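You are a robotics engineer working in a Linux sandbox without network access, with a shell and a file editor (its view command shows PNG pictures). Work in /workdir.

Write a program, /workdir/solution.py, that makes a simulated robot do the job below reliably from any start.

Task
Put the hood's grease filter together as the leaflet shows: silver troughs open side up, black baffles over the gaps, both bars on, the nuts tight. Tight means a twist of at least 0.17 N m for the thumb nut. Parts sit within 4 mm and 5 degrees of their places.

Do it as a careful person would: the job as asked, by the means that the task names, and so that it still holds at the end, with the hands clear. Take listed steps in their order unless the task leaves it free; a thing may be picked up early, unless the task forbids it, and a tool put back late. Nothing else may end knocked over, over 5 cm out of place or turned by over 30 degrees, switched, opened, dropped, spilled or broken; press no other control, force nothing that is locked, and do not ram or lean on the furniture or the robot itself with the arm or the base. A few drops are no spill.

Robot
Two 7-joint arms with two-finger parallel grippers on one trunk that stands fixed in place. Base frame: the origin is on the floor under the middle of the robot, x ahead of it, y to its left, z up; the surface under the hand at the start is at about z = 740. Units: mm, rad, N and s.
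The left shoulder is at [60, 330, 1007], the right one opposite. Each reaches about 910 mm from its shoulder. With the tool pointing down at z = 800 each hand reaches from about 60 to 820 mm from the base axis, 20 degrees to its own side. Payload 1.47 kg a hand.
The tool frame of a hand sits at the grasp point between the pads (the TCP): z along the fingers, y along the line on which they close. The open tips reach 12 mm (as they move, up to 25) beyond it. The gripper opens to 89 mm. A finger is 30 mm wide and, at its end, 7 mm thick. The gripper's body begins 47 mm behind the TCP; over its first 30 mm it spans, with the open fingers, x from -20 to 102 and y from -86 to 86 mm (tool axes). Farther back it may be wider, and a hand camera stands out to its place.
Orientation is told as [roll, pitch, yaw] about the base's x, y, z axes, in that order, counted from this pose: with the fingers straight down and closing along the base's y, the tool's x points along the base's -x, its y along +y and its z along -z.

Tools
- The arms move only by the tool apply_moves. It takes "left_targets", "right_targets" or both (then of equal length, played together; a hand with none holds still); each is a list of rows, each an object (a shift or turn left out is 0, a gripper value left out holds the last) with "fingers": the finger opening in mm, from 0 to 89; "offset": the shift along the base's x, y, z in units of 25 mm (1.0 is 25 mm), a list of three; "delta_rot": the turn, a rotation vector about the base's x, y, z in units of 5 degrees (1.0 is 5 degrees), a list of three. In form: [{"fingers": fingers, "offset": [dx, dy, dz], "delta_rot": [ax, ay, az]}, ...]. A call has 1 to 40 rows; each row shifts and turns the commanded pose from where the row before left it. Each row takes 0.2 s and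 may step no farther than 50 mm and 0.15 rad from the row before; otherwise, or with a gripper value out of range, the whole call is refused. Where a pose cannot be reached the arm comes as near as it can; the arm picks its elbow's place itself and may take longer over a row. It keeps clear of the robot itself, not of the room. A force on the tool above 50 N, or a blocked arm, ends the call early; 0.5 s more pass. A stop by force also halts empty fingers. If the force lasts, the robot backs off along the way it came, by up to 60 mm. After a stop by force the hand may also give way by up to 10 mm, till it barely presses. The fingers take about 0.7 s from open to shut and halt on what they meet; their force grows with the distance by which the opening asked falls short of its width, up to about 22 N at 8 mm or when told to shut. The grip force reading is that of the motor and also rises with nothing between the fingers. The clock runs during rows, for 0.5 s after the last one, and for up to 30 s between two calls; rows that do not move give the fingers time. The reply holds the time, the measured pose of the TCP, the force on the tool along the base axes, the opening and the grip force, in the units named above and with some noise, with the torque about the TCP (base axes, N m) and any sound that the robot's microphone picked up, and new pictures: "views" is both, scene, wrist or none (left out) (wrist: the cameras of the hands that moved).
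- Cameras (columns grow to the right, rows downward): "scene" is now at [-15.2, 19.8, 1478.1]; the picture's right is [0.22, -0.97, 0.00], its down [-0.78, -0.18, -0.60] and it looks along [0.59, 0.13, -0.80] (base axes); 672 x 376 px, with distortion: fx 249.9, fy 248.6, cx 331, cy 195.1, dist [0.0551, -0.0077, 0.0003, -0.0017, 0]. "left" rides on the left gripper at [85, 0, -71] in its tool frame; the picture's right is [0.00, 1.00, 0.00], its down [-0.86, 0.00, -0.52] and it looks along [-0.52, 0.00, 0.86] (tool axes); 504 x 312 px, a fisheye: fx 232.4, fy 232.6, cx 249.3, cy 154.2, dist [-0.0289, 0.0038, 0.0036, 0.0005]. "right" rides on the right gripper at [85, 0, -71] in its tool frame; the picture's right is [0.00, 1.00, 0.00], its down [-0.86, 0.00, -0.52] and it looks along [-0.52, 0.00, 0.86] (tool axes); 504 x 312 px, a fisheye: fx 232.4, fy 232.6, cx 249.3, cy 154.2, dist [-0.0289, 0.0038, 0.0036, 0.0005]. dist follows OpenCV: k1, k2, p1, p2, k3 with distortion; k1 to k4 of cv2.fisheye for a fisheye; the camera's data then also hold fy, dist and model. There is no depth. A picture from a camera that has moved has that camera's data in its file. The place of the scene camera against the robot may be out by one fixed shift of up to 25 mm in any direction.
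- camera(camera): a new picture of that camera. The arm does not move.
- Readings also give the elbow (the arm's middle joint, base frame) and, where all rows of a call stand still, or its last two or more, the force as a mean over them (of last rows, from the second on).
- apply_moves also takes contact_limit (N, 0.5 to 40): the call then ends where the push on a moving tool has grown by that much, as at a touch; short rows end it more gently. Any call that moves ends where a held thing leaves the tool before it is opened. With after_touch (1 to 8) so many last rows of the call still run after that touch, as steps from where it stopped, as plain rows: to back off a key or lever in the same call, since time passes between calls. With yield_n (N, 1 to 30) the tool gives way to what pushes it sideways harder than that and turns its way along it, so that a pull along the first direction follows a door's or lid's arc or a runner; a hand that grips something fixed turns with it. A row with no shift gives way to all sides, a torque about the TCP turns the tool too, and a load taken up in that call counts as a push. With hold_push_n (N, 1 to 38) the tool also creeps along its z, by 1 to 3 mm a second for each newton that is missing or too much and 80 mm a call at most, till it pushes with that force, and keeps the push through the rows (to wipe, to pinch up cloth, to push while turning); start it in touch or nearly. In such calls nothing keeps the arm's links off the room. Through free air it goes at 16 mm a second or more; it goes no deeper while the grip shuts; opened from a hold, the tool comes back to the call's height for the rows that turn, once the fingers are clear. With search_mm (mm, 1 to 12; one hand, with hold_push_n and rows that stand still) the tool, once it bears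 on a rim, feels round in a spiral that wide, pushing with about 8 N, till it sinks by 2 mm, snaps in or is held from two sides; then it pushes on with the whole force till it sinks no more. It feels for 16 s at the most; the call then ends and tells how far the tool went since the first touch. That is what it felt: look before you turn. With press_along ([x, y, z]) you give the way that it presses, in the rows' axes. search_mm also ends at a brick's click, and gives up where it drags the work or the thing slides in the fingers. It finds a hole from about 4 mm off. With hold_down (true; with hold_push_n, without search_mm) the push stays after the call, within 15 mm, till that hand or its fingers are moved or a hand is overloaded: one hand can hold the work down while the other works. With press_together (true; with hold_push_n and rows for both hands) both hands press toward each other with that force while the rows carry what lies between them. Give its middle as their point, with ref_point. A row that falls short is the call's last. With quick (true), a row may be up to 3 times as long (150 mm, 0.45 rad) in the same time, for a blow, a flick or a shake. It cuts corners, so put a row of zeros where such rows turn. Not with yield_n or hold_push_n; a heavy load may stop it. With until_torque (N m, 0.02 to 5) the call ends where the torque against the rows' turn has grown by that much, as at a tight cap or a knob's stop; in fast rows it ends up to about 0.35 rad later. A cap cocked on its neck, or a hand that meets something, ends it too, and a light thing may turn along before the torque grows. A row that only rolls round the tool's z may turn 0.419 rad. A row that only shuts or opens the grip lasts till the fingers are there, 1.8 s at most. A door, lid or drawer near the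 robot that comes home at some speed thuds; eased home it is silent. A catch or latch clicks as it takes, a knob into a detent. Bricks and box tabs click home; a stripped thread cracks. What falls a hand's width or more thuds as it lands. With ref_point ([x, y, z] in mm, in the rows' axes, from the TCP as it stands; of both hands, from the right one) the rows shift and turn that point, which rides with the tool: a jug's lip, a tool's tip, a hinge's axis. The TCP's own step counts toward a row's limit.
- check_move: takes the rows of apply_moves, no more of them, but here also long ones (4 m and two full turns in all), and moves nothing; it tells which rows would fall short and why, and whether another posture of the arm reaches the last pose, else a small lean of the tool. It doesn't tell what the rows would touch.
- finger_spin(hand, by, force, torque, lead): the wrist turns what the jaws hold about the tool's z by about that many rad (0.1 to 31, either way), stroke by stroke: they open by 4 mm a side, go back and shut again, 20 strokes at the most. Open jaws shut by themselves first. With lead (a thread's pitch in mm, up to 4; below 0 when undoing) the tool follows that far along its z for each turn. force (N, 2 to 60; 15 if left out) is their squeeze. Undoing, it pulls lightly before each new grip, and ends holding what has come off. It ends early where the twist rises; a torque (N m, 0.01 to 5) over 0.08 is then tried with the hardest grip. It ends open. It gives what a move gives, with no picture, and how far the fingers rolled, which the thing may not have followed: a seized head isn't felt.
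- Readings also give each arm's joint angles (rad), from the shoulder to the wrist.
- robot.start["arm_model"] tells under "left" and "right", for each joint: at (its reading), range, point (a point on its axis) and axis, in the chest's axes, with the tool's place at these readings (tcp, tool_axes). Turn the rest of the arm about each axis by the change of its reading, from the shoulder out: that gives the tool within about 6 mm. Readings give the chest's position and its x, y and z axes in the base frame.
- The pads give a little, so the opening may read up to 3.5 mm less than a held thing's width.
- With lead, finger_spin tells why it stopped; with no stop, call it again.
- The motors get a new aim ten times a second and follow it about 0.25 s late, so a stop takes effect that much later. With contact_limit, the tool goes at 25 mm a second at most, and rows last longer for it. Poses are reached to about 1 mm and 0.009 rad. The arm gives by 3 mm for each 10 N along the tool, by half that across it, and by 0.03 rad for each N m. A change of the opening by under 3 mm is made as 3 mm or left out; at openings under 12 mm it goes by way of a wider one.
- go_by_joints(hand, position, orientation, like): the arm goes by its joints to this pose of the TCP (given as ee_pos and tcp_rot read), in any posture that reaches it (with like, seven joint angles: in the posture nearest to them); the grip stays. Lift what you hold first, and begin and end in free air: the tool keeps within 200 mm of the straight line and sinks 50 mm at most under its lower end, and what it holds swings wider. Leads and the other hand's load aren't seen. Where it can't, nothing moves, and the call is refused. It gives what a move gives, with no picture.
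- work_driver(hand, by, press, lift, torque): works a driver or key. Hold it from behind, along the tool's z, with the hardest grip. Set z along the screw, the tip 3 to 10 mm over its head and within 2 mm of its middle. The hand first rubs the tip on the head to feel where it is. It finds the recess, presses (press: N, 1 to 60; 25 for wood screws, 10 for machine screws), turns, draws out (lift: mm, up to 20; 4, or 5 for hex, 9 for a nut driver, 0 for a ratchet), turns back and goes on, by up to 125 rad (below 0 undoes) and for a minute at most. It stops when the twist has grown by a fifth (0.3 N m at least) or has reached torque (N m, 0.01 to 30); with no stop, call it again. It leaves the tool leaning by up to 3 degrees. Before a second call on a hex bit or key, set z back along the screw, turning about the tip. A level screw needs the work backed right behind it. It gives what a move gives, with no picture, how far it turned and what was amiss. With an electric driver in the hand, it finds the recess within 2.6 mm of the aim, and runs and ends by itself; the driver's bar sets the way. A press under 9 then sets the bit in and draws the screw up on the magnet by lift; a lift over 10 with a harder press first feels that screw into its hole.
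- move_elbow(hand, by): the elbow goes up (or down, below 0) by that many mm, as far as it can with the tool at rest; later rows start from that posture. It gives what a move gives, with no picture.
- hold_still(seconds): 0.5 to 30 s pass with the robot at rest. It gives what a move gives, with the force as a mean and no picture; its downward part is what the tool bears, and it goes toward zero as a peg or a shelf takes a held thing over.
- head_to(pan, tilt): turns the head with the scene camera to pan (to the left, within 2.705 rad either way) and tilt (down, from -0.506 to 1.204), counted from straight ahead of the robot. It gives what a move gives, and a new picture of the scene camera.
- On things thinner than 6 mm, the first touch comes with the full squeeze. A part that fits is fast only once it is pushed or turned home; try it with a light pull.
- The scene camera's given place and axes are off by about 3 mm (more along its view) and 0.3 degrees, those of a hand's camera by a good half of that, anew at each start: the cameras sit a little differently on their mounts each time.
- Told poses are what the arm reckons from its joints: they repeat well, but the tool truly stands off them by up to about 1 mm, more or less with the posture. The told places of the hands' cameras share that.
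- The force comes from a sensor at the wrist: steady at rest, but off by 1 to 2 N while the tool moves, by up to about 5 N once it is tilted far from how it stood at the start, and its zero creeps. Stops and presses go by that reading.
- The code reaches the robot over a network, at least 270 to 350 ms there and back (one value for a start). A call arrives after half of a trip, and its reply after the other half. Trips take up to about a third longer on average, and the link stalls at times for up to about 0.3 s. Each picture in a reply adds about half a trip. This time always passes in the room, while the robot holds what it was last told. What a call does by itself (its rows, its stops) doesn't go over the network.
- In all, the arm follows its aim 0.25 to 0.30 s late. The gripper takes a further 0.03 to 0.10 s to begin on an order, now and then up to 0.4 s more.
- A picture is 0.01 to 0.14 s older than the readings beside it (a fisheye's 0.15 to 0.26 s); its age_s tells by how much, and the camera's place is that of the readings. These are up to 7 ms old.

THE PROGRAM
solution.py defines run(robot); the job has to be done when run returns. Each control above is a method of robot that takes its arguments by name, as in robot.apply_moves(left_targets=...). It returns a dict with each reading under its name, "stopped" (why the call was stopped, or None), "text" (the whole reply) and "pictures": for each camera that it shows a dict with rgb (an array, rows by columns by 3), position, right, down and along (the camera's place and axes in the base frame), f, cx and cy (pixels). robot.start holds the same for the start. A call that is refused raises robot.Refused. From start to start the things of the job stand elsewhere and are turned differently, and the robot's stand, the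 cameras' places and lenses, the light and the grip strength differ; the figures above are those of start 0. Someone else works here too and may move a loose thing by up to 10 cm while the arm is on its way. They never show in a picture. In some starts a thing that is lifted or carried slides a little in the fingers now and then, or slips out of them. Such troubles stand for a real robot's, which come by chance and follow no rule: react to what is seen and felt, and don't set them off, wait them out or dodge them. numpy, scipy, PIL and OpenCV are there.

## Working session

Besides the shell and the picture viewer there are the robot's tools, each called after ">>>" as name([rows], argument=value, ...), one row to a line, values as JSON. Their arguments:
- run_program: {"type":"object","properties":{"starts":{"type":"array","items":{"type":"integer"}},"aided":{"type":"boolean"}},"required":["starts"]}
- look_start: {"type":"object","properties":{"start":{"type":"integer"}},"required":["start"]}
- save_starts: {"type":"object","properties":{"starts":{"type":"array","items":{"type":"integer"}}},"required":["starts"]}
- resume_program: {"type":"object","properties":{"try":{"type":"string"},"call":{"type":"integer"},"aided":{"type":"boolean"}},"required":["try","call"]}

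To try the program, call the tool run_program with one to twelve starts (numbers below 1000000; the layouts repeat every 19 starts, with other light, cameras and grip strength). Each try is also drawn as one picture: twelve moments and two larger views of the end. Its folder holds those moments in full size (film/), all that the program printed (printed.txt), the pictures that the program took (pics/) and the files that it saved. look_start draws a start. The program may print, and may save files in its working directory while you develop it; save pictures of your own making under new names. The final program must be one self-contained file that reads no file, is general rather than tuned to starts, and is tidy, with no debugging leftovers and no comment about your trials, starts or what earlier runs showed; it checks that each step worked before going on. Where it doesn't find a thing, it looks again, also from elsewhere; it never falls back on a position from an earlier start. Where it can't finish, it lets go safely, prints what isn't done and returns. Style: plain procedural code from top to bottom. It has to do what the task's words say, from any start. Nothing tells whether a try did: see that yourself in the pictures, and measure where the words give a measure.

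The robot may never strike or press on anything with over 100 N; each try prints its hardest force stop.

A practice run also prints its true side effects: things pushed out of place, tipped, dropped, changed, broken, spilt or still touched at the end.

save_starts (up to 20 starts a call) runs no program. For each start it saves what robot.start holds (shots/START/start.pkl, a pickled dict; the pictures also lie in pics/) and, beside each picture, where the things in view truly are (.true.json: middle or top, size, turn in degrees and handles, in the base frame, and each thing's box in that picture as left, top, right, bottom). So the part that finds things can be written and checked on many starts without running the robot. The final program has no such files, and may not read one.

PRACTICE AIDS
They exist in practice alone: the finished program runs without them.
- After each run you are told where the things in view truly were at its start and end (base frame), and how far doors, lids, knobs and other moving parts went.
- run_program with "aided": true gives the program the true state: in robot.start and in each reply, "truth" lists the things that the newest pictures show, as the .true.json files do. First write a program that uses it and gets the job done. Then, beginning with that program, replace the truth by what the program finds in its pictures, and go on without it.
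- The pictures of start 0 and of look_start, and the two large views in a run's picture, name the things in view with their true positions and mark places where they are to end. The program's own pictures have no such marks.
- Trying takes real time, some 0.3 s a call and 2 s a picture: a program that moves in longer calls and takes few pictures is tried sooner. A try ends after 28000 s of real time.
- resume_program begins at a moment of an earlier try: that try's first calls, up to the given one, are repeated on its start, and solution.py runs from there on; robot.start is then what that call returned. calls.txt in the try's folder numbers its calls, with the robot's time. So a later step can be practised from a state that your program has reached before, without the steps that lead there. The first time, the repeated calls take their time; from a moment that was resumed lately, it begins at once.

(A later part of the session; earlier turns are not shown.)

```bash
cd /workdir && cat src/60* src/70*
```

```text
# ---------------------------------------------------------------- moving the arms

def tool_pose(job, hand):
    pose = shift(*job.reading[hand + "_ee_pos"])
    pose[:3, :3] = Rotation.from_euler("xyz", job.reading[hand + "_tcp_rot"]).as_matrix()
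    return pose @ FINGERS_DOWN


def opening(job, hand):
    return job.reading[hand + "_gripper_width"]


def upright(x, y, z, yaw):
    """The tool's pose with its fingers straight down."""
    return shift(x, y, z) @ turn(z=yaw) @ FINGERS_DOWN


def lean_and_yaw(hand, tool):
    """A tool's orientation as a lean after a yaw, the yaw counted within the range of the wrist."""
    axis = np.cross(UP, -tool[:3, 2])
    lean = unit(axis) * np.degrees(np.arctan2(np.linalg.norm(axis), -tool[2, 2]))
    yaw = yaw_of(turn(*-lean) @ tool @ FINGERS_DOWN)
    return lean, SIDE[hand] * ((SIDE[hand] * yaw + 25) % 360 - 25)


def wrist_strain(hand, tool):
    """By how many degrees the yaw lies outside the middle of the wrist's range."""
    return max(0.0, abs(SIDE[hand] * lean_and_yaw(hand, tool)[1] - 135) - 90)


def facing(hand, pose):
    """A long part's pose, taken from the end that suits the wrist."""
    return min(pose, pose @ turn(z=180), key=lambda way: wrist_strain(hand, way @ FINGERS_DOWN))


def shoulder(hand):
    return shift(60, 330 * SIDE[hand], 1007)


def stretch(hand, tool):
    """The distance from the shoulder to the wrist that this pose needs; the arm gives 649 mm."""
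    to_shoulder = shoulder(hand)[:3, 3] - carry(tool, (0, 0, -247))
    along = to_shoulder @ tool[:3, 2]
    return float(np.hypot(along, np.linalg.norm(to_shoulder - along * tool[:3, 2]) - 76))


def leaned(job, hand, tool, pivot):
    """The pose leaned back about the pivot as little as needed to be in reach and clear of the leaflet."""
    axis = np.cross(unit((pivot - shoulder(hand)[:3, 3]) * (1, 1, 0)), UP)
    for angle in np.arange(0, 56, 1.5):
        pose = shift(*pivot) @ turn(*axis * angle) @ shift(*-pivot) @ tool
        if stretch(hand, pose) <= FULL_REACH and clearance(carry(pose, BODY), [job.leaflet]) > 12:
            return pose, angle
    return None, None


def drawn_in(hand, tool):
    """The pose shifted toward the shoulder by as much as it lies out of reach."""
    inward = unit((shoulder(hand) - tool)[:3, 3] * (1, 1, 0))
    return shift(*max(0.0, stretch(hand, tool) - FULL_REACH) * inward) @ tool


def aloft(tool):
    """The pose raised until all of the gripper is above everything that lies on the table."""
    return shift(z=max(0.0, TABLE + 63 - carry(tool, gripper_points(60))[:, 2].min())) @ tool


def row(start, end):
    return {"offset": ((end[:3, 3] - start[:3, 3]) / 25).tolist(),
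            "delta_rot": (turn_of(end @ inverse(start)) / 5).tolist()}


def rows_through(hand, poses, step, degrees=7.5):
    """Rows that lead the tool through the poses in straight lines."""
    rows = []
    for start, end in zip(poses, poses[1:]):
        (lean0, yaw0), (lean1, yaw1) = lean_and_yaw(hand, start), lean_and_yaw(hand, end)
        way = end[:3, 3] - start[:3, 3]
        count = int(max(np.linalg.norm(way) / step, (abs(yaw1 - yaw0) + np.linalg.norm(lean1 - lean0)) / degrees)) + 1
        between = [shift(*start[:3, 3] + s * way) @ turn(*lean0 + s * (lean1 - lean0))
                   @ turn(z=yaw0 + s * (yaw1 - yaw0)) @ FINGERS_DOWN for s in np.linspace(0, 1, count + 1)]
        rows += [row(a, b) for a, b in zip(between, between[1:])]
    return rows


def in_reach(job, hand, tool):
    rows = rows_through(hand, [aloft(tool_pose(job, hand)), aloft(tool), tool], 100, 20)
    return "every row is in reach" in job.robot.check_move(**{hand + "_targets": rows})


def play(job, hand, rows):
    """Run the rows through free air."""
    for first in range(0, len(rows), 40):
        job.reading = job.robot.apply_moves(**{hand + "_targets": rows[first:first + 40]})
        if job.reading["stopped"]:
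            raise Setback(f"the {hand} arm was stopped: {job.reading['stopped']}")


def feel(job, hand, way, limit, step=4.0):
    """Shift the tool slowly until it meets a push of so many newtons; tell whether it met one."""
    count = min(40, int(np.linalg.norm(way) / step) + 1)
    rows = [{"offset": (np.array(way) / count / 25).tolist()}] * count
    job.reading = job.robot.apply_moves(**{hand + "_targets": rows}, contact_limit=limit)
    return bool(job.reading["stopped"])


def lift(job, hand, height):
    count = int(height / 15) + 1
    play(job, hand, [{"offset": [0, 0, height / count / 25]}] * count)


def bend_elbow(job, hand):
    """An elbow that has gone past straight cannot draw the hand back, so bend it by its joints."""
    joints = list(job.reading[hand + "_joint angles"])
    if joints[3] < STRAIGHT_ELBOW:
        tool = tool_pose(job, hand)
        position = tool[:3, 3] + 20 * unit((shoulder(hand) - tool)[:3, 3])
        job.reading = job.robot.go_by_joints(hand=hand, position=position.tolist(),
                                             orientation=list(job.reading[hand + "_tcp_rot"]),
                                             like=joints[:3] + [1.0] + joints[4:])
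        dbg('   BENT', joints, job.reading[hand + "_joint angles"], info(job, hand))  #DBG


def home(hand):
    return upright(400, 400 * SIDE[hand], 1000, 90 * SIDE[hand])


def go_home(job, hand):
    """Bring the arm by its joints to its side of the table, in a posture from which the wrist can turn both ways."""
    headroom = TABLE + 150 - tool_pose(job, hand)[2, 3]
    if headroom > 0:
        dbg('   HOME', job.reading[hand + "_joint angles"], info(job, hand))  #DBG
        lift(job, hand, headroom)
    job.reading = job.robot.go_by_joints(hand=hand, position=home(hand)[:3, 3].tolist(),
                                         orientation=[0, 0, SIDE[hand] * np.pi / 2],
                                         like=[-0.2, -0.3, 0, 2.2, 0, 1.1, -1.8])


def rise(job, hand):
    """Lift the hand clear of the work, and mend the posture if the elbow or the wrist has folded the wrong way."""
    height = (aloft(tool_pose(job, hand)) - tool_pose(job, hand))[2, 3]
    if height > 2:
        lift(job, hand, height)
    bend_elbow(job, hand)
    if job.reading[hand + "_joint angles"][5] < 0:
        go_home(job, hand)


def set_fingers(job, hand, width):
    play(job, hand, [{"fingers": float(min(width, 89))}, {}])


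def cross_to(job, hand, tool, fingers=None):
    """Go straight through free air; tell whether the tool arrived."""
    rows = rows_through(hand, [tool_pose(job, hand), tool], 30)
    if fingers is not None:
        rows[0]["fingers"] = float(fingers)
        rows += [{}] * (3 - len(rows))
    dbg_drop(job, hand, rows)  #DBG
    play(job, hand, rows)
    error = inverse(tool) @ tool_pose(job, hand)
    if np.linalg.norm(error[:3, 3]) > 5 or np.linalg.norm(turn_of(error)) > 3: dbg('   SHORT', show(tool @ FINGERS_DOWN), show(error), job.reading[hand + "_joint angles"])  #DBG
    return np.linalg.norm(error[:3, 3]) < 12 and np.linalg.norm(turn_of(error)) < 6


def park(job, hand):
    rise(job, hand)
    cross_to(job, hand, home(hand))
    go_home(job, hand)


def travel(job, hand, tool, fingers=None):
    """Go up and across to above the pose. One hand works at a time while the other waits at its side."""
    if apart(tool_pose(job, OTHER[hand]), home(OTHER[hand])) > 10:
        park(job, OTHER[hand])
    job.hand = hand
    rise(job, hand)
    goal = drawn_in(hand, aloft(tool))
    if not cross_to(job, hand, goal, fingers):
        go_home(job, hand)
        if not cross_to(job, hand, goal, fingers):
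            raise Setback(f"the {hand} arm does not get where it is sent")


def unwind(job, hand):
    """Roll the wrist back to the middle of its range."""
    angle = SIDE[hand] * np.degrees(-1.0 - job.reading[hand + "_joint angles"][6])
    count = int(abs(angle) / 8) + 1
    play(job, hand, [{"delta_rot": [0, 0, angle / count / 5]}] * count)


def look(job, hand):
    reply = job.robot.camera(camera=hand)
    job.seen_truth = reply.get("truth", [])  #DBG
    return make_view(reply["pictures"][hand], opening(job, hand), job.mount_error[hand], job.white[hand])


def look_from(job, hand, tools, target, fingers=None):
    """Views of the target from as near to these poses as the arm can come."""
    views = []
    for tool in tools:
        tool = leaned(job, hand, tool, target[:3, 3])[0]
        if tool is not None:
            travel(job, hand, tool, None if views else fingers)
            views.append(look(job, hand))
    if not views:
        raise Setback("there is no place to look from")
    return views


def aim(job, hand, hold, goal):
    """Bring what rides at hold on the tool to the goal, taking out ever smaller shares of the arm's scatter."""
    for share in (1, 0.7, 0.4):
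        rows = rows_through(hand, [tool_pose(job, hand), goal @ inverse(hold)], 15)
        play(job, hand, [{key: [share * value for value in values] for key, values in step.items()} for step in rows])
        error = inverse(goal) @ tool_pose(job, hand) @ hold
        if np.hypot(*error[:2, 3]) < 0.4 and np.linalg.norm(turn_of(error)) < 0.4:
            break
    dbg('   aim', share, show(error))  #DBG
    if np.linalg.norm(error[:3, 3]) > 5:
        raise Setback(f"the {hand} arm falls short of its aim")


def rub(job, hand, steps):
    """Shift the tool step by step while it presses down lightly."""
    rows = [{"offset": (np.array(step) / 25).tolist()} for step in steps]
    job.reading = job.robot.apply_moves(**{hand + "_targets": rows}, hold_push_n=3)


def stir(job, hand):
    """Rub the held part in a small spiral on the edge that it has caught on, so that it slips in."""
    count = np.arange(37)
    path = 2 * np.minimum(count / 30, (36 - count) / 4).clip(0, 1) * np.exp(2j * np.pi * count / 9)
    rub(job, hand, [(step.real, step.imag, 0) for step in np.diff(path)])


# ---------------------------------------------------------------- knowing where things are

def seated(job):
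    return [thing(kind, job.frame.pose @ PLACES[kind][number]) for kind, number in job.filled]


def everything(job, but=None):
    return [other for other in (job.frame, *seated(job), *job.loose) if other is not but]


def empty_places(job, kind):
    return [number for number in range(len(PLACES[kind])) if (kind, number) not in job.filled]


def forget(job, part):
    job.loose = [other for other in job.loose if other is not part]


def same_thing(a, b):
    """Whether two findings rest on the same marks in the pictures."""
    if (a.kind == "nut") != (b.kind == "nut"):
        return False
    if a.kind == "nut":
        return apart(a.pose, b.pose) < 20
    return abs(a.pose[:3, 0] @ b.pose[:3, 0]) > 0.985 and overlap(a, b, -8)


def sunk(job, part):
    """Whether a finding lies within the frame's walls or a part that is fitted, where nothing loose can be."""
    return (part.kind != "nut" and clearance(spine(part.kind, part.pose, 22), [job.frame]) == 0
            or any(same_thing(part, other) and part.pose[2, 3] < other.pose[2, 3] + 8 for other in seated(job)))


def doubts_about(job, part):
    return sum(apart(part.pose, pose) < 20 for pose in job.doubts)


def pick_out(job, found):
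    """The most credible findings, as many of each kind as are not yet in the frame."""
    def credit(part):
        crossed = any(overlap(part, other, -2) for other in everything(job) if "nut" not in (part.kind, other.kind))
        return part.score - 0.25 * crossed - 0.5 * sunk(job, part) - 0.1 * doubts_about(job, part)

    job.loose = []
    while True:
        found = [part for part in found if part.score > 0.35 and not any(same_thing(part, other) for other in job.loose)
                 and sum(other.kind == part.kind for other in job.loose) < len(empty_places(job, part.kind))]
        if not found:
            return
        job.loose.append(max(found, key=credit))


def survey(job, attempt):
    """Look over the whole table with both hands, from other points at each attempt."""
    ahead, aside = ((0, 0), (25, 45), (-30, -45))[attempt % 3]
    views = []
    for hand in sorted(SIDE, key=lambda hand: hand != job.hand):
        own = []
        for x, y in ((520, 480), (680, 390), (520, 260), (680, 130), (520, 0)):
            travel(job, hand, upright(x + ahead, (y + aside) * SIDE[hand], 950, 90 * SIDE[hand]), None if own else 89)
            own.append(look(job, hand))
        cast = white_of(own)
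        job.white[hand] = job.white[hand] + cast
        for view in own:
            view.log -= cast
        views += own
    take_stock(job, views)


def on_table(job, point):
    """Whether a point lies over the stretch of table in front of the leaflet."""
    x, y = point[:2] - job.leaflet.pose[:2, 3]
    return x > -560 and abs(y) < 600 and clearance(point[None], [job.leaflet]) > 5


def take_stock(job, views):
    grid = grid_of((150, 1000), (-680, 760))
    maps = [overhead(views, grid, TABLE + height) for height in (5, 14, 23, 32, 41)]
    job.leaflet = max(filter(None, (job.leaflet, find_leaflet(views))), key=lambda leaflet: leaflet.score)
    job.boards = find_boards(maps[0])
    job.bare = SimpleNamespace(grid=grid, mask=bare_spots(overhead(views, grid, TABLE), 28))
    frames = []
    for merit, pose in sweep(maps[2:3], "frame", 23, 6):
        if job.frame and pose[:3, 0] @ job.frame.pose[:3, 0] < 0:
            pose = pose @ turn(z=180)
        if on_table(job, pose[:3, 3]):
            pose, score = fit("frame", pose, nearest(views, pose, 4), (3, 3, 0, 0, 0, 1))
            frames.append(thing("frame", pose, score + merit))
    if not frames:
        raise Setback("the frame is not in sight")
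    job.frame = max(frames, key=lambda frame: frame.score)
    pick_out(job, [part for part in long_parts(views, maps) + brass_spots(maps[1:]) if on_table(job, part.pose[:3, 3])])
    dbg_stock(job, frames)  #DBG


def calibrate_cameras(job):
    for hand in sorted(SIDE, key=lambda hand: hand != job.hand):
        if hand not in job.calibrated:
            x, y = job.frame.pose[:2, 3]
            tools = [upright(min(x, 620), y, TABLE + 110, SIDE[hand] * yaw) for yaw in (60, 150, 240)]
            views = look_from(job, hand, tools, job.frame.pose)
            mount_error, pose = calibrate(views, job.frame.pose)
            scores = [fit("frame", pose, [view], (0.3, 0.3, 0, 0, 0, 0.1))[1] for view in views]
            dbg('cal', hand, show(mount_error), show(pose), np.round(scores, 2))  #DBG
            if len(views) < 3 or min(scores) < 0.5:
                raise Setback("the frame is not where it was seen")
            job.mount_error[hand], job.frame.pose = mount_error, pose
            job.calibrated.add(hand)


def refit_frame(job, views, spread, in_front=()):
    others = everything(job, but=job.frame) + list(in_front)
    pose, score = fit("frame", job.frame.pose, views, (spread, spread, 0.4, 0.04, 0.04, spread / 3), others)
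    dbg('   frame', show(pose), '%.2f' % score, err(job, 'frame', pose))  #DBG
    if score < 0.5:
        raise Setback("the frame is not where it was seen")
    job.frame.pose = level(pose)
    return pose


def locate(kind, pose, views, freedom, others, span):
    """Fit a long part, also at points up to span along its length, where its sides look just the same."""
    first = fit(kind, pose, views, freedom, others)
    freedom = np.minimum(np.r_[5, freedom[1:]], (5, 1, 1, 1, 0.5, 0.5))
    slid = best_fit(kind, [first[0] @ shift(way) for way in range(-span, span + 1, 12)], views, freedom, others)
    return slid if slid[1] > first[1] + 0.03 else first


def settle(job, part, views):
    """Where a part lies nearly flat on the table or a board, take that for its exact height and tilt."""
    part.flat = False
    tilt, pitch = tilt_of(part.pose), np.degrees(abs(part.pose[2, 0]))
    nearly_flat = tilt < 12 if part.kind == "nut" else tilt < 8 and pitch < 2
    for floor in (TABLE, TABLE + BOARD):
        if nearly_flat and abs(part.pose[2, 3] - floor) < 3.5:
            start = level(shift(*carry(part.pose, (0, 0, 10))) @ turn(z=yaw_of(part.pose)), floor)
            part.pose = fit(part.kind, start, views, (1.5, 1, 0, 0, 0, 0.5), everything(job, but=part))[0]
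            part.flat = True


def examine(job, hand, part):
    """Look closely at a loose part and at its neighbours."""
    others = everything(job, but=part)
    if part.kind == "nut":
        middle = carry(part.pose, (0, 0, NUT_MIDDLE))
        tools = [upright(*middle + 83 * UP, SIDE[hand] * yaw) @ shift(-15) for yaw in (250, 150, 50)]
        views = look_from(job, hand, tools, shift(*middle), 89)
        middle, part.score = nut_middle(views, nut_middle(views, middle)[0])
        part.pose = fit_nut(views, middle)
    else:
        above = facing(hand, level(part.pose, part.pose[2, 3])) @ FINGERS_DOWN
        tools = [above @ shift(*offset) for offset in ((-60, -30, -100), (0, 0, -125), (30, 35, -75))]
        views = look_from(job, hand, tools, part.pose, 89)
        starts = [part.pose @ shift(z=8) @ turn(*tilt) @ shift(z=-8)
                  for tilt in ((0, 0), (18, 0), (-18, 0), (0, 5), (0, -5))]
        pose = best_fit(part.kind, starts, views, (6, 3, 3, 6, 1.5, 1.5), others)[0]
        part.pose, part.score = locate(part.kind, pose, views, (3, 1, 1, 3, 0.7, 0.7), others, 96)
        if part.kind != "bar":
            part.score *= identify(views, part.pose, (1, 1, 1, 1, 0.5, 0.5), others).kind == part.kind
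    dbg('examine', hand, part.kind, show(part.pose), '%.2f' % part.score, err(job, part.kind, part.pose))  #DBG
    if part.score < 0.57 - 0.04 * doubts_about(job, part) or sunk(job, part):
        job.doubts.append(part.pose)
        raise Setback(f"the {part.kind} is not where it was seen")
    settle(job, part, views)
    for other in job.loose:
        if other is not part and overlap(part, other, 45):
            if other.kind == "nut":
                middle, score = nut_middle(views, carry(other.pose, (0, 0, NUT_MIDDLE)))
                pose = shift(*middle - NUT_MIDDLE * UP)
            else:
                pose, score = fit(other.kind, other.pose, views, (5, 2, 2, 3, 0.7, 1), everything(job, but=other))
            if score > 0.6:
                other.pose = pose


def look_at_frame(job, spread):
    hand = min(SIDE, key=lambda hand: apart(shoulder(hand), job.frame.pose) - 60 * (hand == job.hand))
    above = facing(hand, job.frame.pose) @ FINGERS_DOWN
    views = look_from(job, hand, [above @ shift(x, y, -120) for x, y in ((30, 45), (-70, -45))], job.frame.pose, 89)
    refit_frame(job, views, spread)
    return views


def check_seat(job, kind, number, views):
    """Make sure that a part sits in its place."""
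    place = job.frame.pose @ PLACES[kind][number]
    others = [other for other in everything(job) if other.kind != kind or apart(other.pose, place) > 1]
    pose, score = fit(kind, place, views, (1, 1, 2, 2, 2, 0) if kind == "nut" else (1.5, 1.5, 1.5, 1, 0.5, 0.7), others)
    error = inverse(place) @ pose
    dbg('   seat', kind, number, show(error), '%.2f' % score)  #DBG
    if score < 0.5 or np.linalg.norm(error[:3, 3]) > 3.8 or tilt_of(error) > 4.5:
        job.filled.remove((kind, number))
        raise Setback(f"a {kind} does not sit in its place")
```

```bash
cd /workdir && cat src/80*
```

```text
# ---------------------------------------------------------------- taking parts and setting them down

# The width between the pads, the height of the pinch on the part, how far the fingertips reach past
# it at best and at least, the pinch's offset along the part, and the height from which it is lowered.
HANDLING = {kind: SimpleNamespace(width=width, height=height, depth=depth, least=least, along=along, hover=hover)
            for kind, (width, height, depth, least, along, hover) in {
                "trough": (30, 10, 7.5, -1.5, -15, 24), "baffle": (31, 8, 5.5, -1.7, -15, 18),
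                "bar": (11.5, 15, 7.5, -1, 0, 19), "nut": (24.8, NUT_MIDDLE, 4.8, -1, 0, 13),
                "sidelong": (14.4, 20, 7.5, 0, -15, 0), "frame": (23, 17, 6, 0, 0, 0)}.items()}


def usual_hold(kind):
    """A part's pose in the tool's frame when it is held for fitting."""
    how = HANDLING[kind]
    return shift(how.along, 0, how.height - how.depth + fingertip(how.width)) @ FINGERS_DOWN


def righting_pitch(hold):
    """The pitch at which the tool comes nearest to holding the part upright, and the tilt that is left."""
    needed = np.degrees(np.arctan2(hold[0, 2], -hold[2, 2]))
    pitch = float(np.clip(needed, -25, 55))
    return pitch, abs(needed - pitch)


def pinches(job, part):
    """The ways to pinch a part: the pose between the pads, the width there, and a cost that is 0 for the usual way."""
    how = HANDLING[part.form]
    if part.kind == "nut":
        middle = shift(*carry(part.pose, (0, 0, NUT_MIDDLE)))
        if tilt_of(part.pose) < 12 or tilt_of(part.pose) > 168:
            yaws = np.arange(0, 360, 15 if part.flat else 60)
        else:
            yaws = np.degrees(np.arctan2(part.pose[1, 2], part.pose[0, 2])) + np.array([0, 180])
        return [(middle @ turn(z=yaw) @ FINGERS_DOWN @ turn(y=pitch) @ shift(x), how.width, (abs(pitch) + abs(x)) / 25)
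                for yaw in yaws for pitch in ([0] if part.flat else range(-25, 56, 10)) for x in (-8, -4, 0, 4, 8)]
    if part.kind == "frame":
        ways = [(shift(132.6 * a, 0, how.height) @ turn(z=90), 4.7) for a in (1, -1)]
        ways += [(shift(24 * a, 88.5 * b, how.height), how.width) for a, b in SIGNS]
        ways += [(place @ shift(z=15), 11.5) for place in PLACES["bar"] if not empty_places(job, "nut")]
        ways = [(part.pose @ local, width) for local, width in ways]
        return [(pose @ turn(z=flip) @ FINGERS_DOWN, width, (pose[0, 3] + 4 * abs(pose[1, 3] - part.pose[1, 3])) / 50)
                for pose, width in ways for flip in (0, 180)]
    walls = [(0, how.width, 0)] + [(14.5 * side, 1, 4) for side in (1, -1) if part.form == "trough"]
    offsets = (-12, 0, 12) if part.kind == "bar" else range(-75, 76 if part.form == part.kind else 16, 15)
    return [(part.pose @ turn(z=flip) @ shift(along, across, how.height) @ FINGERS_DOWN,
             width, cost + abs(along - how.along) / 20)
            for flip in (0, 180) for along in offsets for across, width, cost in walls]


def grip_at(job, part, pinch, width):
    """The deepest grip at this pinch that keeps off the ground, with the opening that leaves the most room."""
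    how = HANDLING[part.form]
    askew = abs(pinch[:3, 1] @ part.pose[:3, 2]) * width / 2
    around = everything(job) + [job.leaflet]
    for depth in np.arange(how.depth, how.least + askew, -0.7):
        tool = pinch @ shift(z=depth - fingertip(width))
        options = []
        for gap in (13, 9, 6):
            points = carry(tool, gripper_points(width + gap))
            swept = np.vstack([points, carry(tool, gripper_points(width))])
            if min(swept[:, 2].min() - TABLE, clearance(swept, job.boards)) > 1.3:
                options.append((min(clearance(points, around), 5), width + gap))
        if options and max(options)[0] > 1.5:
            room, wide = max(options)
            return SimpleNamespace(tool=tool, width=width, wide=wide, shallow=how.depth - depth + askew, room=room)
    return None


def plan_grip(job, hand, part):
    """The best grip that the hand can reach. It is exact if the part can be fitted straight from it."""
    grips = []
    for pinch, width, cost in pinches(job, part):
        pivot = carry(part.pose, (0, 0, NUT_MIDDLE)) if part.kind == "nut" else pinch[:3, 3]
        tool, lean = leaned(job, hand, pinch @ shift(z=-20), pivot)
        grip = None if tool is None else grip_at(job, part, tool @ shift(z=20), width)
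        if grip:
            grip.exact = part.flat and cost == 0 and lean == 0 and grip.shallow < 1.5
            grip.cost = cost + lean / 5 + grip.shallow / 2 + wrist_strain(hand, grip.tool) / 25
            grip.cost -= 1.5 * grip.room + 3 * grip.exact
            if part.kind == "nut":
                hold = inverse(grip.tool) @ part.pose
                pitch, tilt = righting_pitch(hold)
                points = np.vstack([carry(hold, (0, 0, NUT_MIDDLE)), gripper_points(width)])
                heights = carry(FINGERS_DOWN @ turn(y=pitch), points)[:, 2]
                grip.cost += tilt / 4 + abs(pitch) / 25 + max(0.0, heights[0] - NUT_MIDDLE - heights[1:].min()) / 2
            grips.append(grip)
    grips.sort(key=lambda grip: grip.cost)
    return next((grip for grip in grips[:25] if in_reach(job, hand, grip.tool)), None)


def approach(job, hand, part, tool, fingers):
    """Check that the part is still there, and come in along the fingers to this pose beside it."""
    before = tool @ shift(z=-32)
    travel(job, hand, tool @ shift(z=-55), fingers)
    view = look(job, hand)
    if part.kind == "nut":
        pose, score = fit("nut", part.pose, [view], (1, 1, 1, 2, 2, 0))
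    else:
        pose, score = locate(part.form, part.pose, [view], (2, 1.5, 0.5, 0.5, 0.3, 0.7), everything(job, but=part),
                             span=0 if part.kind == "frame" else 48)
    dbg('   near', show(tool @ FINGERS_DOWN), 'seen %.2f %.1f' % (score, apart(pose, part.pose)))  #DBG
    if score < 0.45 or apart(pose, part.pose) > 5:
        raise Setback(f"the {part.kind} is no longer where it was")
    tips = shift(z=20)
    aim(job, hand, tips, before @ tips)
    feel(job, hand, (tool - before)[:3, 3], 4)
    if np.linalg.norm((tool_pose(job, hand) - tool)[:3, 3]) > 3.5:
        job.doubts.append(part.pose)
        raise Setback(f"the fingers met something on their way to the {part.kind}")


def close_on(job, hand, part, grip):
    dbg('   grip', 'w%.0f/%.0f room %.1f shallow %.1f exact %d cost %.1f' % (grip.width, grip.wide, grip.room, grip.shallow, grip.exact, grip.cost))  #DBG
    approach(job, hand, part, grip.tool, grip.wide)
    set_fingers(job, hand, 0)
    dbg('   shut', info(job, hand))  #DBG
    if not -4 < opening(job, hand) - grip.width < 4 + grip.shallow:
        job.doubts.append(part.pose)
        raise Setback(f"the fingers did not get hold of the {part.kind}")


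def take(job, hand, part, grip):
    close_on(job, hand, part, grip)
    forget(job, part)
    job.held = SimpleNamespace(kind=part.kind, form=part.form, hold=inverse(grip.tool) @ part.pose, grip=grip)
    rise(job, hand)
    if not holding(job):
        raise Setback(f"the {part.kind} slipped out of the fingers")


def rake(job, hand, part):
    """Draw a far long part nearer with the fingertips behind it; tell whether there was a way to do so."""
    away = unit(part.pose[:3, 1] * (1, 1, 0))
    away *= np.sign(away @ (part.pose - shoulder(hand))[:3, 3])
    around = everything(job, but=part) + job.boards
    near_side = spine(part.form, part.pose) - 15 * away - 6 * UP
    free = next((way for way in range(0, 70, 4) if clearance(near_side - way * away, around) < 3), 90)
    for along in (0, 15, -15, 30, -30) if free > 20 else ():
        behind = carry(part.pose, (along, 0, 5)) + 39 * away
        tool = upright(*behind + fingertip(40) * UP, np.degrees(np.arctan2(-away[1], -away[0])))
        tool = leaned(job, hand, tool, behind)[0]
        if tool is not None:
            tool = shift(z=part.pose[2, 3] + 3 - carry(tool, gripper_points(40))[:, 2].min()) @ tool
            room = clearance(carry(tool, gripper_points(40)), around + [part, job.leaflet])
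            if room > 2 and in_reach(job, hand, tool):
                approach(job, hand, part, tool, 40)
                feel(job, hand, (10 - free) * away, 5)
                dbg('   raked', free, info(job, hand))  #DBG
                part.pose = shift(*((tool_pose(job, hand) - tool)[:3, 3] @ away + 5) * away) @ part.pose
                feel(job, hand, 3 * away + 15 * UP, 5)
                return True
    return False


def drag_clear(job, hand, part):
    """Press the fingertips on a hemmed-in part and drag it to more room; tell whether there was a way to do so."""
    solid = carry(part.pose, part.boxes.reshape(-1, 3))
    middle, top = (solid.min(0) + solid.max(0)) / 2, solid[:, 2].max()
    girth = ring(0, 0, 0, SHAPES[part.form].size[1] / 2, 12)[:, :3]
    outline = np.vstack([spine(part.form, part.pose) + offset for offset in girth])
    outline[:, 2] = max(middle[2], TABLE + 7)
    around = everything(job, but=part) + [job.leaflet] + (job.boards if solid[:, 2].min() < TABLE + 4 else [])
    way = max((way for way in ring(0, 0, 0, 36, 24)[:, :3] if way[0] > 0 or on_table(job, middle + 3 * way)),
              key=lambda way: sum(clearance(outline + share * way, around, 25) for share in (0.2, 0.4, 0.7, 1))
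              - way[0] / 12 - 2 * max(700, apart(shoulder(hand), shift(*middle + way))))
    for yaw in range(60, 240, 15):
        tool = leaned(job, hand, upright(*middle[:2], top + fingertip(0), SIDE[hand] * yaw), middle)[0]
        if tool is not None:
            points = carry(tool, gripper_points(0))
            lowest = points[points[:, 2] < points[:, 2].min() + 2].mean(0)
            tool = shift(*(middle - lowest)[:2], top + 5 - lowest[2]) @ tool
            if clearance(carry(shift(z=-7) @ tool, gripper_points(0)), around) > 1.5 and in_reach(job, hand, tool):
                approach(job, hand, part, tool, 0)
                feel(job, hand, -10 * UP, 2, step=2)
                rub(job, hand, [way / 18] * 18)
                dbg('   dragged', way.round(), info(job, hand))  #DBG
                part.pose = shift(*0.7 * way) @ part.pose
                rise(job, hand)
                return True
    return False


def holding(job):
    return job.held is not None and opening(job, job.hand) > job.held.grip.width - 4.5


def release(job, width):
    job.held = None
    set_fingers(job, job.hand, width)
    rise(job, job.hand)


def free_spots(job, next_hand, keep_free):
    """Poses of the tool at which the held part rests on bare table, the nearest to the frame first."""
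    hand, held = job.hand, job.held
    pitch = righting_pitch(held.hold)[0]
    middle = spine(held.kind, held.hold)
    around = everything(job) + job.boards + list(keep_free)
    spots = job.frame.pose[:2, 3] + np.mgrid[-340:-60:20, -400:401:25].reshape(2, -1).T
    for spot in sorted(spots, key=lambda spot: np.linalg.norm((spot - job.frame.pose[:2, 3]) * (3, 1))):
        for yaw in (90, 135, 180, 225, 270, 45) if held.kind == "nut" else (90,):
            tool = upright(0, 0, 0, SIDE[hand] * yaw) @ turn(y=pitch)
            lowest = carry(tool, gripper_points(25))[:, 2].min()
            tool = shift(*spot - carry(tool, middle.mean(0))[:2], TABLE - lowest) @ tool
            points = carry(tool, middle) * (1, 1, 0) + (TABLE + 5) * UP
            cells = np.clip((points[:, :2] - job.bare.grid[0, 0]) / CELL, 0, np.array(job.bare.mask.shape) - 1)
            if (job.bare.mask[tuple(cells.astype(int).T)].all() and on_table(job, points.mean(0))
                    and clearance(points, around, 48) >= 48 and clearance(carry(tool, gripper_points(50)), around) > 10
                    and 250 < stretch(hand, tool) < EASY_REACH and apart(shoulder(next_hand), shift(*spot)) < 640):
                yield tool


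def set_down(job, next_hand, keep_free=()):
    """Put the held part upright on the table within reach of the next hand, or else back where it lay."""
    hand, held = job.hand, job.held
    spots = islice(free_spots(job, next_hand, keep_free), 30)
    tool = next((tool for tool in spots if in_reach(job, hand, tool)), held.grip.tool)
    travel(job, hand, tool)
    touched = feel(job, hand, (tool - tool_pose(job, hand))[:3, 3] - 4 * UP, 3)
    above = (tool_pose(job, hand) - tool)[2, 3]
    dbg('   down', show(tool @ FINGERS_DOWN), 'above %.1f' % above, touched)  #DBG
    middle = carry(tool @ held.hold, (0, 0, 8))
    if not holding(job) or not touched or above > 18:
        job.bare.mask[np.linalg.norm(job.bare.grid - middle[:2], axis=2) < 60] = False
        raise Setback(f"the {held.kind} could not be set down")
    job.loose.append(thing(held.kind, shift(*middle[:2], TABLE) @ turn(z=yaw_of(tool @ held.hold)), form=held.form))
    release(job, held.grip.width + (24 if held.kind == "nut" else 13))
    if tool is held.grip.tool:
        raise Setback(f"no room is known to set the {held.kind} down")


def meeting(job, width):
    """Where both tools stand when the other hand takes the held part from another side, and its hold there."""
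    giver, held = job.hand, job.held
    lean = SIDE[giver] * (45 if held.form == "sidelong" else 90)
    lean = globals().get('LEAN', 0) * SIDE[giver] or lean  #DBG
    middle = carry(held.hold, (0, 0, SHAPES[held.form].size[2] / 2))
    given = shift(*middle) @ turn(y=np.degrees(np.arctan2(-held.hold[0, 2], -held.hold[2, 2]))) @ FINGERS_DOWN
    taken = shift(min(-55 - middle[0], 0), 0, fingertip(width) - 5) @ FINGERS_DOWN
    for x in (450, 520, 400):
        for yaw in (180, 0):
            tools = {giver: shift(x, 0, TABLE) @ turn(x=-lean) @ turn(z=yaw) @ inverse(given),
                     OTHER[giver]: shift(x, 0, TABLE) @ turn(x=lean) @ turn(z=180 - yaw) @ inverse(taken)}
            height = max((aloft(tool) - tool)[2, 3] for tool in tools.values())
            tools = {hand: shift(z=height) @ tool for hand, tool in tools.items()}
            dbg('   meet', x, yaw, [job.robot.check_move(**{h + "_targets": rows_through(h, [tool_pose(job, h), tools[h]], 100, 20)})['text'] for h in SIDE])  #DBG
            if all(in_reach(job, hand, tool) for hand, tool in tools.items()):
                return tools, taken @ shift(z=-7)
    raise Setback(f"the hands cannot meet to turn the {held.kind} over")


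def turn_over(job):
    """Pass the held trough or baffle to the other hand so that it turns onto another side."""
    giver, taker, kind = job.hand, OTHER[job.hand], job.held.kind
    width = HANDLING[kind].width
    width = globals().get('WIDTH', width)  #DBG
    tools, hold = meeting(job, width)
    travel(job, giver, tools[giver])
    try:
        if not cross_to(job, taker, tools[taker] @ shift(z=-45), 50) or feel(job, taker, 45 * tools[taker][:3, 2], 4):
            dbg('   met', info(job, taker))  #DBG
            raise Setback(f"the {taker} hand does not get to the {kind}")
        set_fingers(job, taker, 0)
        dbg('   taken', info(job, taker), info(job, giver))  #DBG
        if abs(opening(job, taker) - width) > 4:
            raise Setback(f"the {taker} hand did not get hold of the {kind}")
        grip = SimpleNamespace(tool=job.held.grip.tool, width=width, exact=False)
        job.hand, job.held = taker, SimpleNamespace(kind=kind, form=kind, hold=hold, grip=grip)
    finally:
        free = OTHER[job.hand]
        set_fingers(job, free, 50)
        cross_to(job, free, tool_pose(job, free) @ shift(z=-60))
        park(job, free)


def let_go(job):
    """Leave the working hand empty and clear of the table."""
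    if holding(job):
        set_down(job, job.hand)
    elif job.hand:
        release(job, opening(job, job.hand) + 7)
```

```bash
cd /workdir && cat src/90*; cat dbg.py exp17.py
```

```text
# ---------------------------------------------------------------- fitting the parts

def place_for(hand, frame, kind, number):
    """The pose of a place in the frame, turned to suit the wrist."""
    place = frame @ PLACES[kind][number]
    return shift(*place[:3, 3]) @ turn(z=90 * SIDE[hand]) if kind == "nut" else facing(hand, place)


def effort(hand, frame, kind, number):
    return stretch(hand, place_for(hand, frame, kind, number) @ inverse(usual_hold(kind)))


def places_served(job, hand, kind):
    """The empty places that this hand reaches, those hardest for the other hand first."""
    numbers = [number for number in empty_places(job, kind) if effort(hand, job.frame.pose, kind, number) <= EASY_REACH]
    return sorted(numbers, key=lambda number: -effort(OTHER[hand], job.frame.pose, kind, number))


def refit_hold(job, views):
    """Measure how the part sits in the fingers, and return it as it hangs in the last view."""
    held = job.held
    riding = [copy(view) for view in views]
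    for view in riding:
        view.camera = inverse(view.tool) @ view.camera
        if held.kind == "bar":
            view.faint = 0.05  # its black handle lies in the hand's shadow, where grain looks like faint edges
    if held.kind == "nut":
        hold, score = fit("nut", held.hold, riding, (1.5, 0.15, 0.5, 0.2, 0.5, 0))
    else:
        hold, score = locate(held.kind, held.hold, riding, (3, 0.15, 1.5, 0.15, 0.4, 0.1), (), 12)
    dbg('   hold', show(hold @ FINGERS_DOWN), '%.2f' % score)  #DBG
    slid = abs(hold[0, 3] - HANDLING[held.kind].along)
    if not holding(job) or score < 0.5 or slid > (2.5 if held.kind == "nut" else 20):
        raise Setback(f"the {held.kind} has shifted in the fingers")
    held.hold = hold
    return [thing(held.kind, view.tool @ hold) for view in views]


def height_over(job, place):
    return (tool_pose(job, job.hand) @ job.held.hold - place)[2, 3]


def lay_in(job, hand, number):
    """Lower the held trough, baffle or bar into its place."""
    held, how = job.held, HANDLING[job.held.kind]
    for along, yaw in ((0, 0), (0, 0), (0, 0.4), (0, -0.4), (1.5, 0), (-1.5, 0)):
        hover = shift(z=how.hover) @ place_for(hand, job.frame.pose, held.kind, number) @ inverse(held.hold)
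        inward = np.sign((inverse(hover) @ job.frame.pose)[1, 3])
        travel(job, hand, hover @ (shift(30, 45 * inward, -45) if held.kind == "bar" else shift(15, 0, -20)))
        view = look(job, hand)
        frame = refit_frame(job, [view], 1.5, refit_hold(job, [view]))
        place = place_for(hand, frame, held.kind, number)
        aim(job, hand, held.hold, shift(z=how.hover) @ place @ shift(along) @ turn(z=yaw))
        feel(job, hand, -(how.hover + 4) * UP, 3, step=3)
        dbg('   laid %.1f' % height_over(job, place), info(job, hand)[:90])  #DBG
        for _ in range(2):
            if holding(job) and 3.5 <= height_over(job, place) < how.hover:
                stir(job, hand)
                dbg('   stir %.1f' % height_over(job, place), info(job, hand)[:90])  #DBG
        if holding(job) and height_over(job, place) < 3.5:
            release(job, how.width + 6)
            job.filled.append((held.kind, number))
            check_seat(job, held.kind, number, look_from(job, hand, [hover @ shift(10, 20 * inward, -45)], place, 89))
            return
    raise Setback(f"the {held.kind} does not go into its place")


def likeliest_point(taps):
    """Where the nut most likely drops onto its stud: it dips the deeper, the nearer to that point it is tapped."""
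    grid = np.dstack(np.mgrid[-5:5.1:0.2, -5:5.1:0.2])
    belief = (1 + ((grid / (2, 1.4)) ** 2).sum(2)) ** -3
    stud_top = max(tap.height for tap in taps)
    for tap in taps:
        felt = 1.6 if tap.wedged else stud_top - tap.height
        dip = 3 * np.exp(-((grid - tap.point) ** 2).sum(2) / 0.8)
        spread = 0.3 + 0.25 * dip
        belief *= np.exp(-((felt - dip) / spread) ** 2 / 2) / spread + 0.05
    return grid.reshape(-1, 2)[cv2.GaussianBlur(belief, (0, 0), 2).argmax()]


def find_thread(job, hand, number):
    """Tap the held nut on its stud, first off the middle to feel the stud's height, until it sinks on freely."""
    held = job.held
    place = place_for(hand, job.frame.pose, "nut", number)
    tools = [place @ turn(z=SIDE[hand] * yaw) @ shift(z=35) @ inverse(held.hold) for yaw in (150, -30)]
    views = look_from(job, hand, tools, place)
    frame = refit_frame(job, views, 1.5, refit_hold(job, views)[:1])
    hover = shift(z=HANDLING["nut"].hover) @ place_for(hand, frame, "nut", number)
    taps = []
    for _ in range(36):
        point = likeliest_point(taps) if taps else np.array([0, 3.0])
        aim(job, hand, held.hold, hover @ shift(*point))
        at_rest = job.reading[hand + "_wrist_force"][2]
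        touched = feel(job, hand, -10 * UP, 2, step=1.5)
        height = (tool_pose(job, hand) @ held.hold)[2, 3]
        dbg('   tap', np.round(point, 1), '%.1f' % height, touched, job.reading[hand + '_wrist_force'], at_rest)  #DBG
        if not (touched and holding(job)):
            break
        wedged = job.reading[hand + "_wrist_force"][2] < at_rest - 1.8
        if any(tap.height > height + 2.3 for tap in taps) and (not wedged or sum(tap.wedged for tap in taps) >= 4):
            return
        lift(job, hand, hover[2, 3] - height)
        taps.append(SimpleNamespace(point=point, height=height, wedged=wedged))
    raise Setback("the nut does not find its stud")


def tighten(job, hand, number):
    """Spin the nut that is between the fingers down its stud until it is tight."""
    job.held, reason = None, ""
    for torque in (0.25, 0.25, 0.25, 0.23, 0.21, 0.19):
        job.reading = job.robot.finger_spin(hand=hand, by=31, force=15, torque=torque, lead=1.0)
        dbg('   spin', info(job, hand))  #DBG
        reason = job.reading["stopped"] or ""
        if reason:
            break
    release(job, 38)
    unwind(job, hand)
    if "torque asked for" not in reason:
        raise Setback("the nut does not get tight")
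    job.filled.append(("nut", number))
    place = place_for(hand, job.frame.pose, "nut", number)
    tools = [place @ turn(z=SIDE[hand] * yaw) @ shift(z=75) @ FINGERS_DOWN for yaw in (90, -30)]
    views = look_from(job, hand, tools, place, 89)
    refit_frame(job, views, 3)
    check_seat(job, "nut", number, views)


def deliver(job):
    """Fit the held part, or set it down turned over, for a better grip or for the other hand."""
    if job.held.form != job.held.kind:
        turn_over(job)
    hand, held = job.hand, job.held
    numbers = places_served(job, hand, held.kind)
    if not (numbers and held.grip.exact):
        set_down(job, hand if numbers else OTHER[hand])
        return
    held.hold = shift(*held.hold[:3, 3]) @ FINGERS_DOWN
    if held.kind == "nut":
        find_thread(job, hand, numbers[0])
        tighten(job, hand, numbers[0])
    else:
        lay_in(job, hand, numbers[0])


def hand_for(job, part):
    """The hand that can both take the part and fit it, or else the one nearest to it."""
    costs = {}
    for hand in SIDE:
        distance = apart(shoulder(hand), part.pose)
        can_fit = distance < 690 and bool(places_served(job, hand, part.kind))
        costs[hand] = distance - 60 * (hand == job.hand and distance < 640) - 1000 * can_fit
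    return min(costs, key=costs.get)


def found_in_place(job, hand, part):
    """If the part already lies in a place or is on a stud, finish it there and tell so."""
    for number in places_served(job, hand, part.kind):
        place = place_for(hand, job.frame.pose, part.kind, number)
        above = (part.pose - place)[2, 3]
        if part.kind == "nut" and apart(part.pose, place) < 4 and above < 8:
            approach(job, hand, part, shift(z=max(above, 0)) @ place @ inverse(usual_hold("nut")), 38)
            forget(job, part)
            tighten(job, hand, number)
            return True
        if apart(part.pose, place) < 3.5 and above < 2.5 and abs(part.pose[:3, 0] @ place[:3, 0]) > 0.9995:
            forget(job, part)
            job.filled.append((part.kind, number))
            return True
    return False


def handle_one(job, kind):
    """Fit one part of this kind, or move one to where it can be gripped for fitting."""
    parts = sorted((part for part in job.loose if part.kind == kind),
                   key=lambda part: apart(shoulder(hand_for(job, part)), part.pose) + 300 * doubts_about(job, part)
                   - 400 * overlap(part, job.frame) + 1000 * (not places_served(job, hand_for(job, part), kind)))
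    if not parts:
        raise Setback(f"no loose {kind} is in sight")
    for part in parts:
        hand = hand_for(job, part)
        examine(job, hand, part)
        if found_in_place(job, hand, part):
            return
        grip = plan_grip(job, hand, part)
        if grip:
            take(job, hand, part, grip)
            deliver(job)
            return
        if kind in ("trough", "baffle") and apart(shoulder(hand), part.pose) > 700 and rake(job, hand, part):
            return
    crowding = [other for other in job.loose if other.kind != kind and any(overlap(part, other, 25) for part in parts)]
    if any(move_aside(job, other) for other in crowding):
        return
    if not any(drag_clear(job, hand_for(job, part), part) for part in parts):
        raise Setback(f"no {kind} can be gripped where it lies")


def move_aside(job, part, keep_free=()):
    """Put a part down somewhere else; tell whether it could be gripped."""
    hand = min(SIDE, key=lambda hand: apart(shoulder(hand), part.pose))
    examine(job, hand, part)
    grip = plan_grip(job, hand, part)
    if grip:
        take(job, hand, part, grip)
        set_down(job, hand, keep_free)
    return bool(grip)


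# ---------------------------------------------------------------- the frame

def all_in_reach(job, frame, spare=0.0):
    return all(min(effort(hand, frame, kind, number) for hand in SIDE) <= EASY_REACH - spare
               for kind in PLACES for number in empty_places(job, kind))


def slide_frame(job, way):
    """Slide the frame by its near side: drawn in a firm grip, but pushed in a loose one so that it cannot dig in."""
    look_at_frame(job, 3)
    hand, start = job.hand, job.frame.pose
    grip = plan_grip(job, hand, job.frame)
    if not grip:
        raise Setback("the frame cannot be gripped")
    close_on(job, hand, job.frame, grip)
    if way[0] > 0:
        set_fingers(job, hand, grip.width + 4)
    before = tool_pose(job, hand)
    feel(job, hand, way, 15)
    dbg('   slid', way, info(job, hand))  #DBG
    gone = (tool_pose(job, hand) - before)[:3, 3] * (1, 1, 0)
    job.frame.pose = shift(*gone) @ start
    release(job, grip.wide)
    look_at_frame(job, 5)


def bring_frame_near(job):
    """Draw the frame toward the robot if some of its places are out of reach."""
    frame, edges = job.frame.pose, SHAPES["frame"].edges
    if all_in_reach(job, frame):
        return
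    outline = carry(frame, edges[edges[:, 2] == 0, :3] + 5 * UP)
    options = []
    for angle in np.radians((0, 3, -3, 6, -6, 10, -10, 16, -16, 25, -25)):
        heading = np.array([-np.cos(angle), np.sin(angle), 0])
        distance = next((d for d in range(10, 220, 5) if all_in_reach(job, shift(*d * heading) @ frame, 8)), None)
        if distance:
            swept = np.vstack([outline + d * heading for d in np.linspace(4, distance, 12)])
            in_way = [part for part in job.loose if clearance(swept, [part]) < min(3, 0.7 * clearance(outline, [part]))]
            cost = distance + 100 * len(in_way) - 30 * min(clearance(swept, job.boards), 6)
            options.append((cost, distance * heading, in_way))
    if not options:
        raise Setback("the frame is out of reach")
    _, way, in_way = min(options, key=lambda option: option[0])
    for part in in_way:
        if not move_aside(job, part, [thing("frame", shift(*share * way) @ frame) for share in (0.5, 1)]):
            raise Setback(f"a {part.kind} is in the frame's way and cannot be gripped")
    if job.home is None:
        job.home = frame
    slide_frame(job, way)
    if not all_in_reach(job, job.frame.pose):
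        raise Setback("the frame did not come within reach")


# ---------------------------------------------------------------- the whole job

def assemble(job):
    """Carry on from wherever the work stands."""
    calibrate_cameras(job)
    for kind, places in PLACES.items():
        for _ in range(4 * len(places)):
            if empty_places(job, kind):
                bring_frame_near(job)
                handle_one(job, kind)
        if empty_places(job, kind):
            raise Setback(f"a {kind} is still missing from the frame")
        unchecked = [number for number in range(len(places)) if (kind, number) not in job.checked]
        views = look_at_frame(job, 2) if unchecked else []
        for number in unchecked:
            job.checked.add((kind, number))
            check_seat(job, kind, number, views)
    if job.home is not None and apart(job.home, job.frame.pose) > 20:
        slide_frame(job, (job.home - job.frame.pose)[:3, 3])


def run(robot):
    job = SimpleNamespace(robot=robot, reading=robot.start, hand=None, held=None, frame=None, home=None, leaflet=None,
                          boards=[], bare=None, loose=[], filled=[], doubts=[], calibrated=set(), checked=set(),
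                          mount_error={hand: np.eye(4) for hand in SIDE}, white={hand: 0.0 for hand in SIDE})
    dbg_start(job)  #DBG
    for attempt in range(24):
        try:
            let_go(job)
            if job.frame is None:
                go_home(job, "left")
                go_home(job, "right")
            survey(job, attempt)
            assemble(job)
            break
        except (Setback, robot.Refused) as trouble:
            print(f"Setback: {trouble}")
            dbg_setback(job, attempt)  #DBG
    for _ in range(3):
        try:
            let_go(job)
            if job.hand:
                park(job, job.hand)
            break
        except (Setback, robot.Refused) as trouble:
            print(f"Setback: {trouble}")
    missing = [f"{len(empty_places(job, kind))} x {kind}" for kind in PLACES if empty_places(job, kind)]
    print("Not fitted: " + ", ".join(missing) if missing else "The filter is assembled and its nuts are tight.")
LOG=open('log.txt','w',buffering=1) if not globals().get('OFFLINE') else None
JLOG=open('joints.txt','w',buffering=1) if LOG else None
JOB=[]
def dbg(*a):
    s=' '.join(str(x) for x in a)
    if LOG: LOG.write('%4d %5.0f %s\n'%(JOB[0].robot.n,JOB[0].reading['time'],s))
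    else: print(s)
def err(job,kind,pose):
    T=[t for t in getattr(job,'seen_truth',[]) if KIND.get(t['name'])==kind]
    if not T: return ''
    c=carry(pose,(0,0,{'frame':19,'trough':8,'baffle':7,'bar':11,'nut':7.5}[kind]))
    t=min(T,key=lambda t:np.linalg.norm(c-t['centre']))
    return 'err%s t%d'%((c-t['centre']).round(1),t['tilt'])
def dbg_stock(job,frames):
    dbg('stock frame',show(job.frame.pose),'%.2f'%job.frame.score,['%.2f'%f.score for f in frames[:3]],'leaflet',job.leaflet.pose[:2,3].round(),'%.2f'%job.leaflet.score,len(job.boards))
    for k in PLACES: dbg('   ',k,' '.join('(%d,%d,%d|%.2f)'%(*p.pose[:3,3],p.score) for p in job.loose if p.kind==k))
class Counted:
    def __init__(s,r): s.r=r; s.n=0; s.start=r.start; s.Refused=r.Refused
    def __getattr__(s,k):
        def f(**kw):
            s.n+=1; r=getattr(s.r,k)(**kw)
            if JLOG and k not in ('check_move','camera'):
                for h in SIDE:
                    if h+'_targets' in kw or kw.get('hand')==h: JLOG.write('%4d %s %s %s %s %s %s\n'%(s.n,k[:5],h,r[h+'_ee_pos'],r[h+'_tcp_rot'],r[h+'_joint angles'],r[h+'_elbow']))
            return r
        return f
def dbg_start(job):
    JOB.append(job); job.robot=Counted(job.robot)
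def dbg_setback(job,attempt):
    import sys
    dbg('SETBACK',sys.exc_info()[1],'|',info(job,job.hand or 'left'))
    dbg('   truth',[(KIND[t['name']],t['centre'],t['yaw'],t['tilt']) for t in getattr(job,'seen_truth',[]) if t['name'] in KIND and job.hand and np.hypot(*(np.array(t['centre'])-job.reading[job.hand+'_ee_pos'])[:2])<90])
    if attempt>=MAXSET: raise SystemExit
MAXSET=30

def dbg_state(job):
    if LOG:
        d={k:v for k,v in vars(job).items() if k not in ('robot','reading','bare')}
        d['bare']=np.packbits(job.bare.mask) if job.bare else None
        pickle.dump(d,open('state_%04d.pkl'%job.robot.n,'wb'))
def dbg_load(job,path):
    d=pickle.load(open(path,'rb')); grid=grid_of((150,1000),(-680,760))
    d['bare']=SimpleNamespace(grid=grid,mask=np.unpackbits(d['bare'])[:grid[...,0].size].reshape(grid.shape[:2])>0)
    vars(job).update(d)
def fresh(robot,**kw):
    job = SimpleNamespace(robot=robot, reading=robot.start, hand=None, held=None, frame=None, home=None, leaflet=None,
                          boards=[], bare=None, loose=[], filled=[], doubts=[], calibrated=set(), checked=set(),
                          mount_error={hand: np.eye(4) for hand in SIDE}, white={hand: 0.0 for hand in SIDE})
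    vars(job).update(kw); dbg_start(job); return job
DROP=0
RNG=np.random.default_rng(1)
def dbg_drop(job,hand,rows):
    # practice only: open the fingers on the way, to stand for a slip
    if DROP and job.held and hand==job.hand and job.held.kind in DROPKINDS and len(rows)>3 and getattr(job,'drops',0)<DROPMAX and RNG.random()<DROP:
        job.drops=getattr(job,'drops',0)+1
        k=int(RNG.integers(1,len(rows)-1)); rows[k]['fingers']=float(job.held.grip.width+25)
        job.reading=job.robot.apply_moves(**{hand+'_targets':rows[:min(k+3,40)]}); dbg('DROPPED',job.held.kind,k,len(rows)); job.held=None
        raise Setback('dropped')
def run(robot):
    global LEAN,WIDTH
    job=fresh(robot)
    go_home(job,'left'); go_home(job,'right'); survey(job,0); calibrate_cameras(job)
    for kind,LEAN,WIDTH in (('trough',90,30),('trough',45,16),('baffle',45,14),('baffle',90,31)):
        try:
            part=min((p for p in job.loose if p.kind==kind and p.pose[2,3]>743),key=lambda p:p.pose[0,3])
            hand=min(SIDE,key=lambda h:apart(shoulder(h),part.pose))
            examine(job,hand,part); grip=plan_grip(job,hand,part); take(job,hand,part,grip)
            turn_over(job)
            if LEAN==45: job.held.form='sidelong'
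            set_down(job,job.hand)
            p=job.loose[-1]; p.pose[2,3]=740
            above = facing(job.hand, level(p.pose, 740)) @ FINGERS_DOWN
            look_from(job, job.hand, [above @ shift(*offset) for offset in ((-60, -30, -100), (0, 0, -125), (30, 35, -75))], p.pose, 89)
            dbg('LOOKED',kind,LEAN,show(p.pose))
        except (Setback,robot.Refused) as e:
            print(kind,LEAN,e); dbg_setback(job,0); let_go(job)
    survey(job,1); park(job,job.hand)
```

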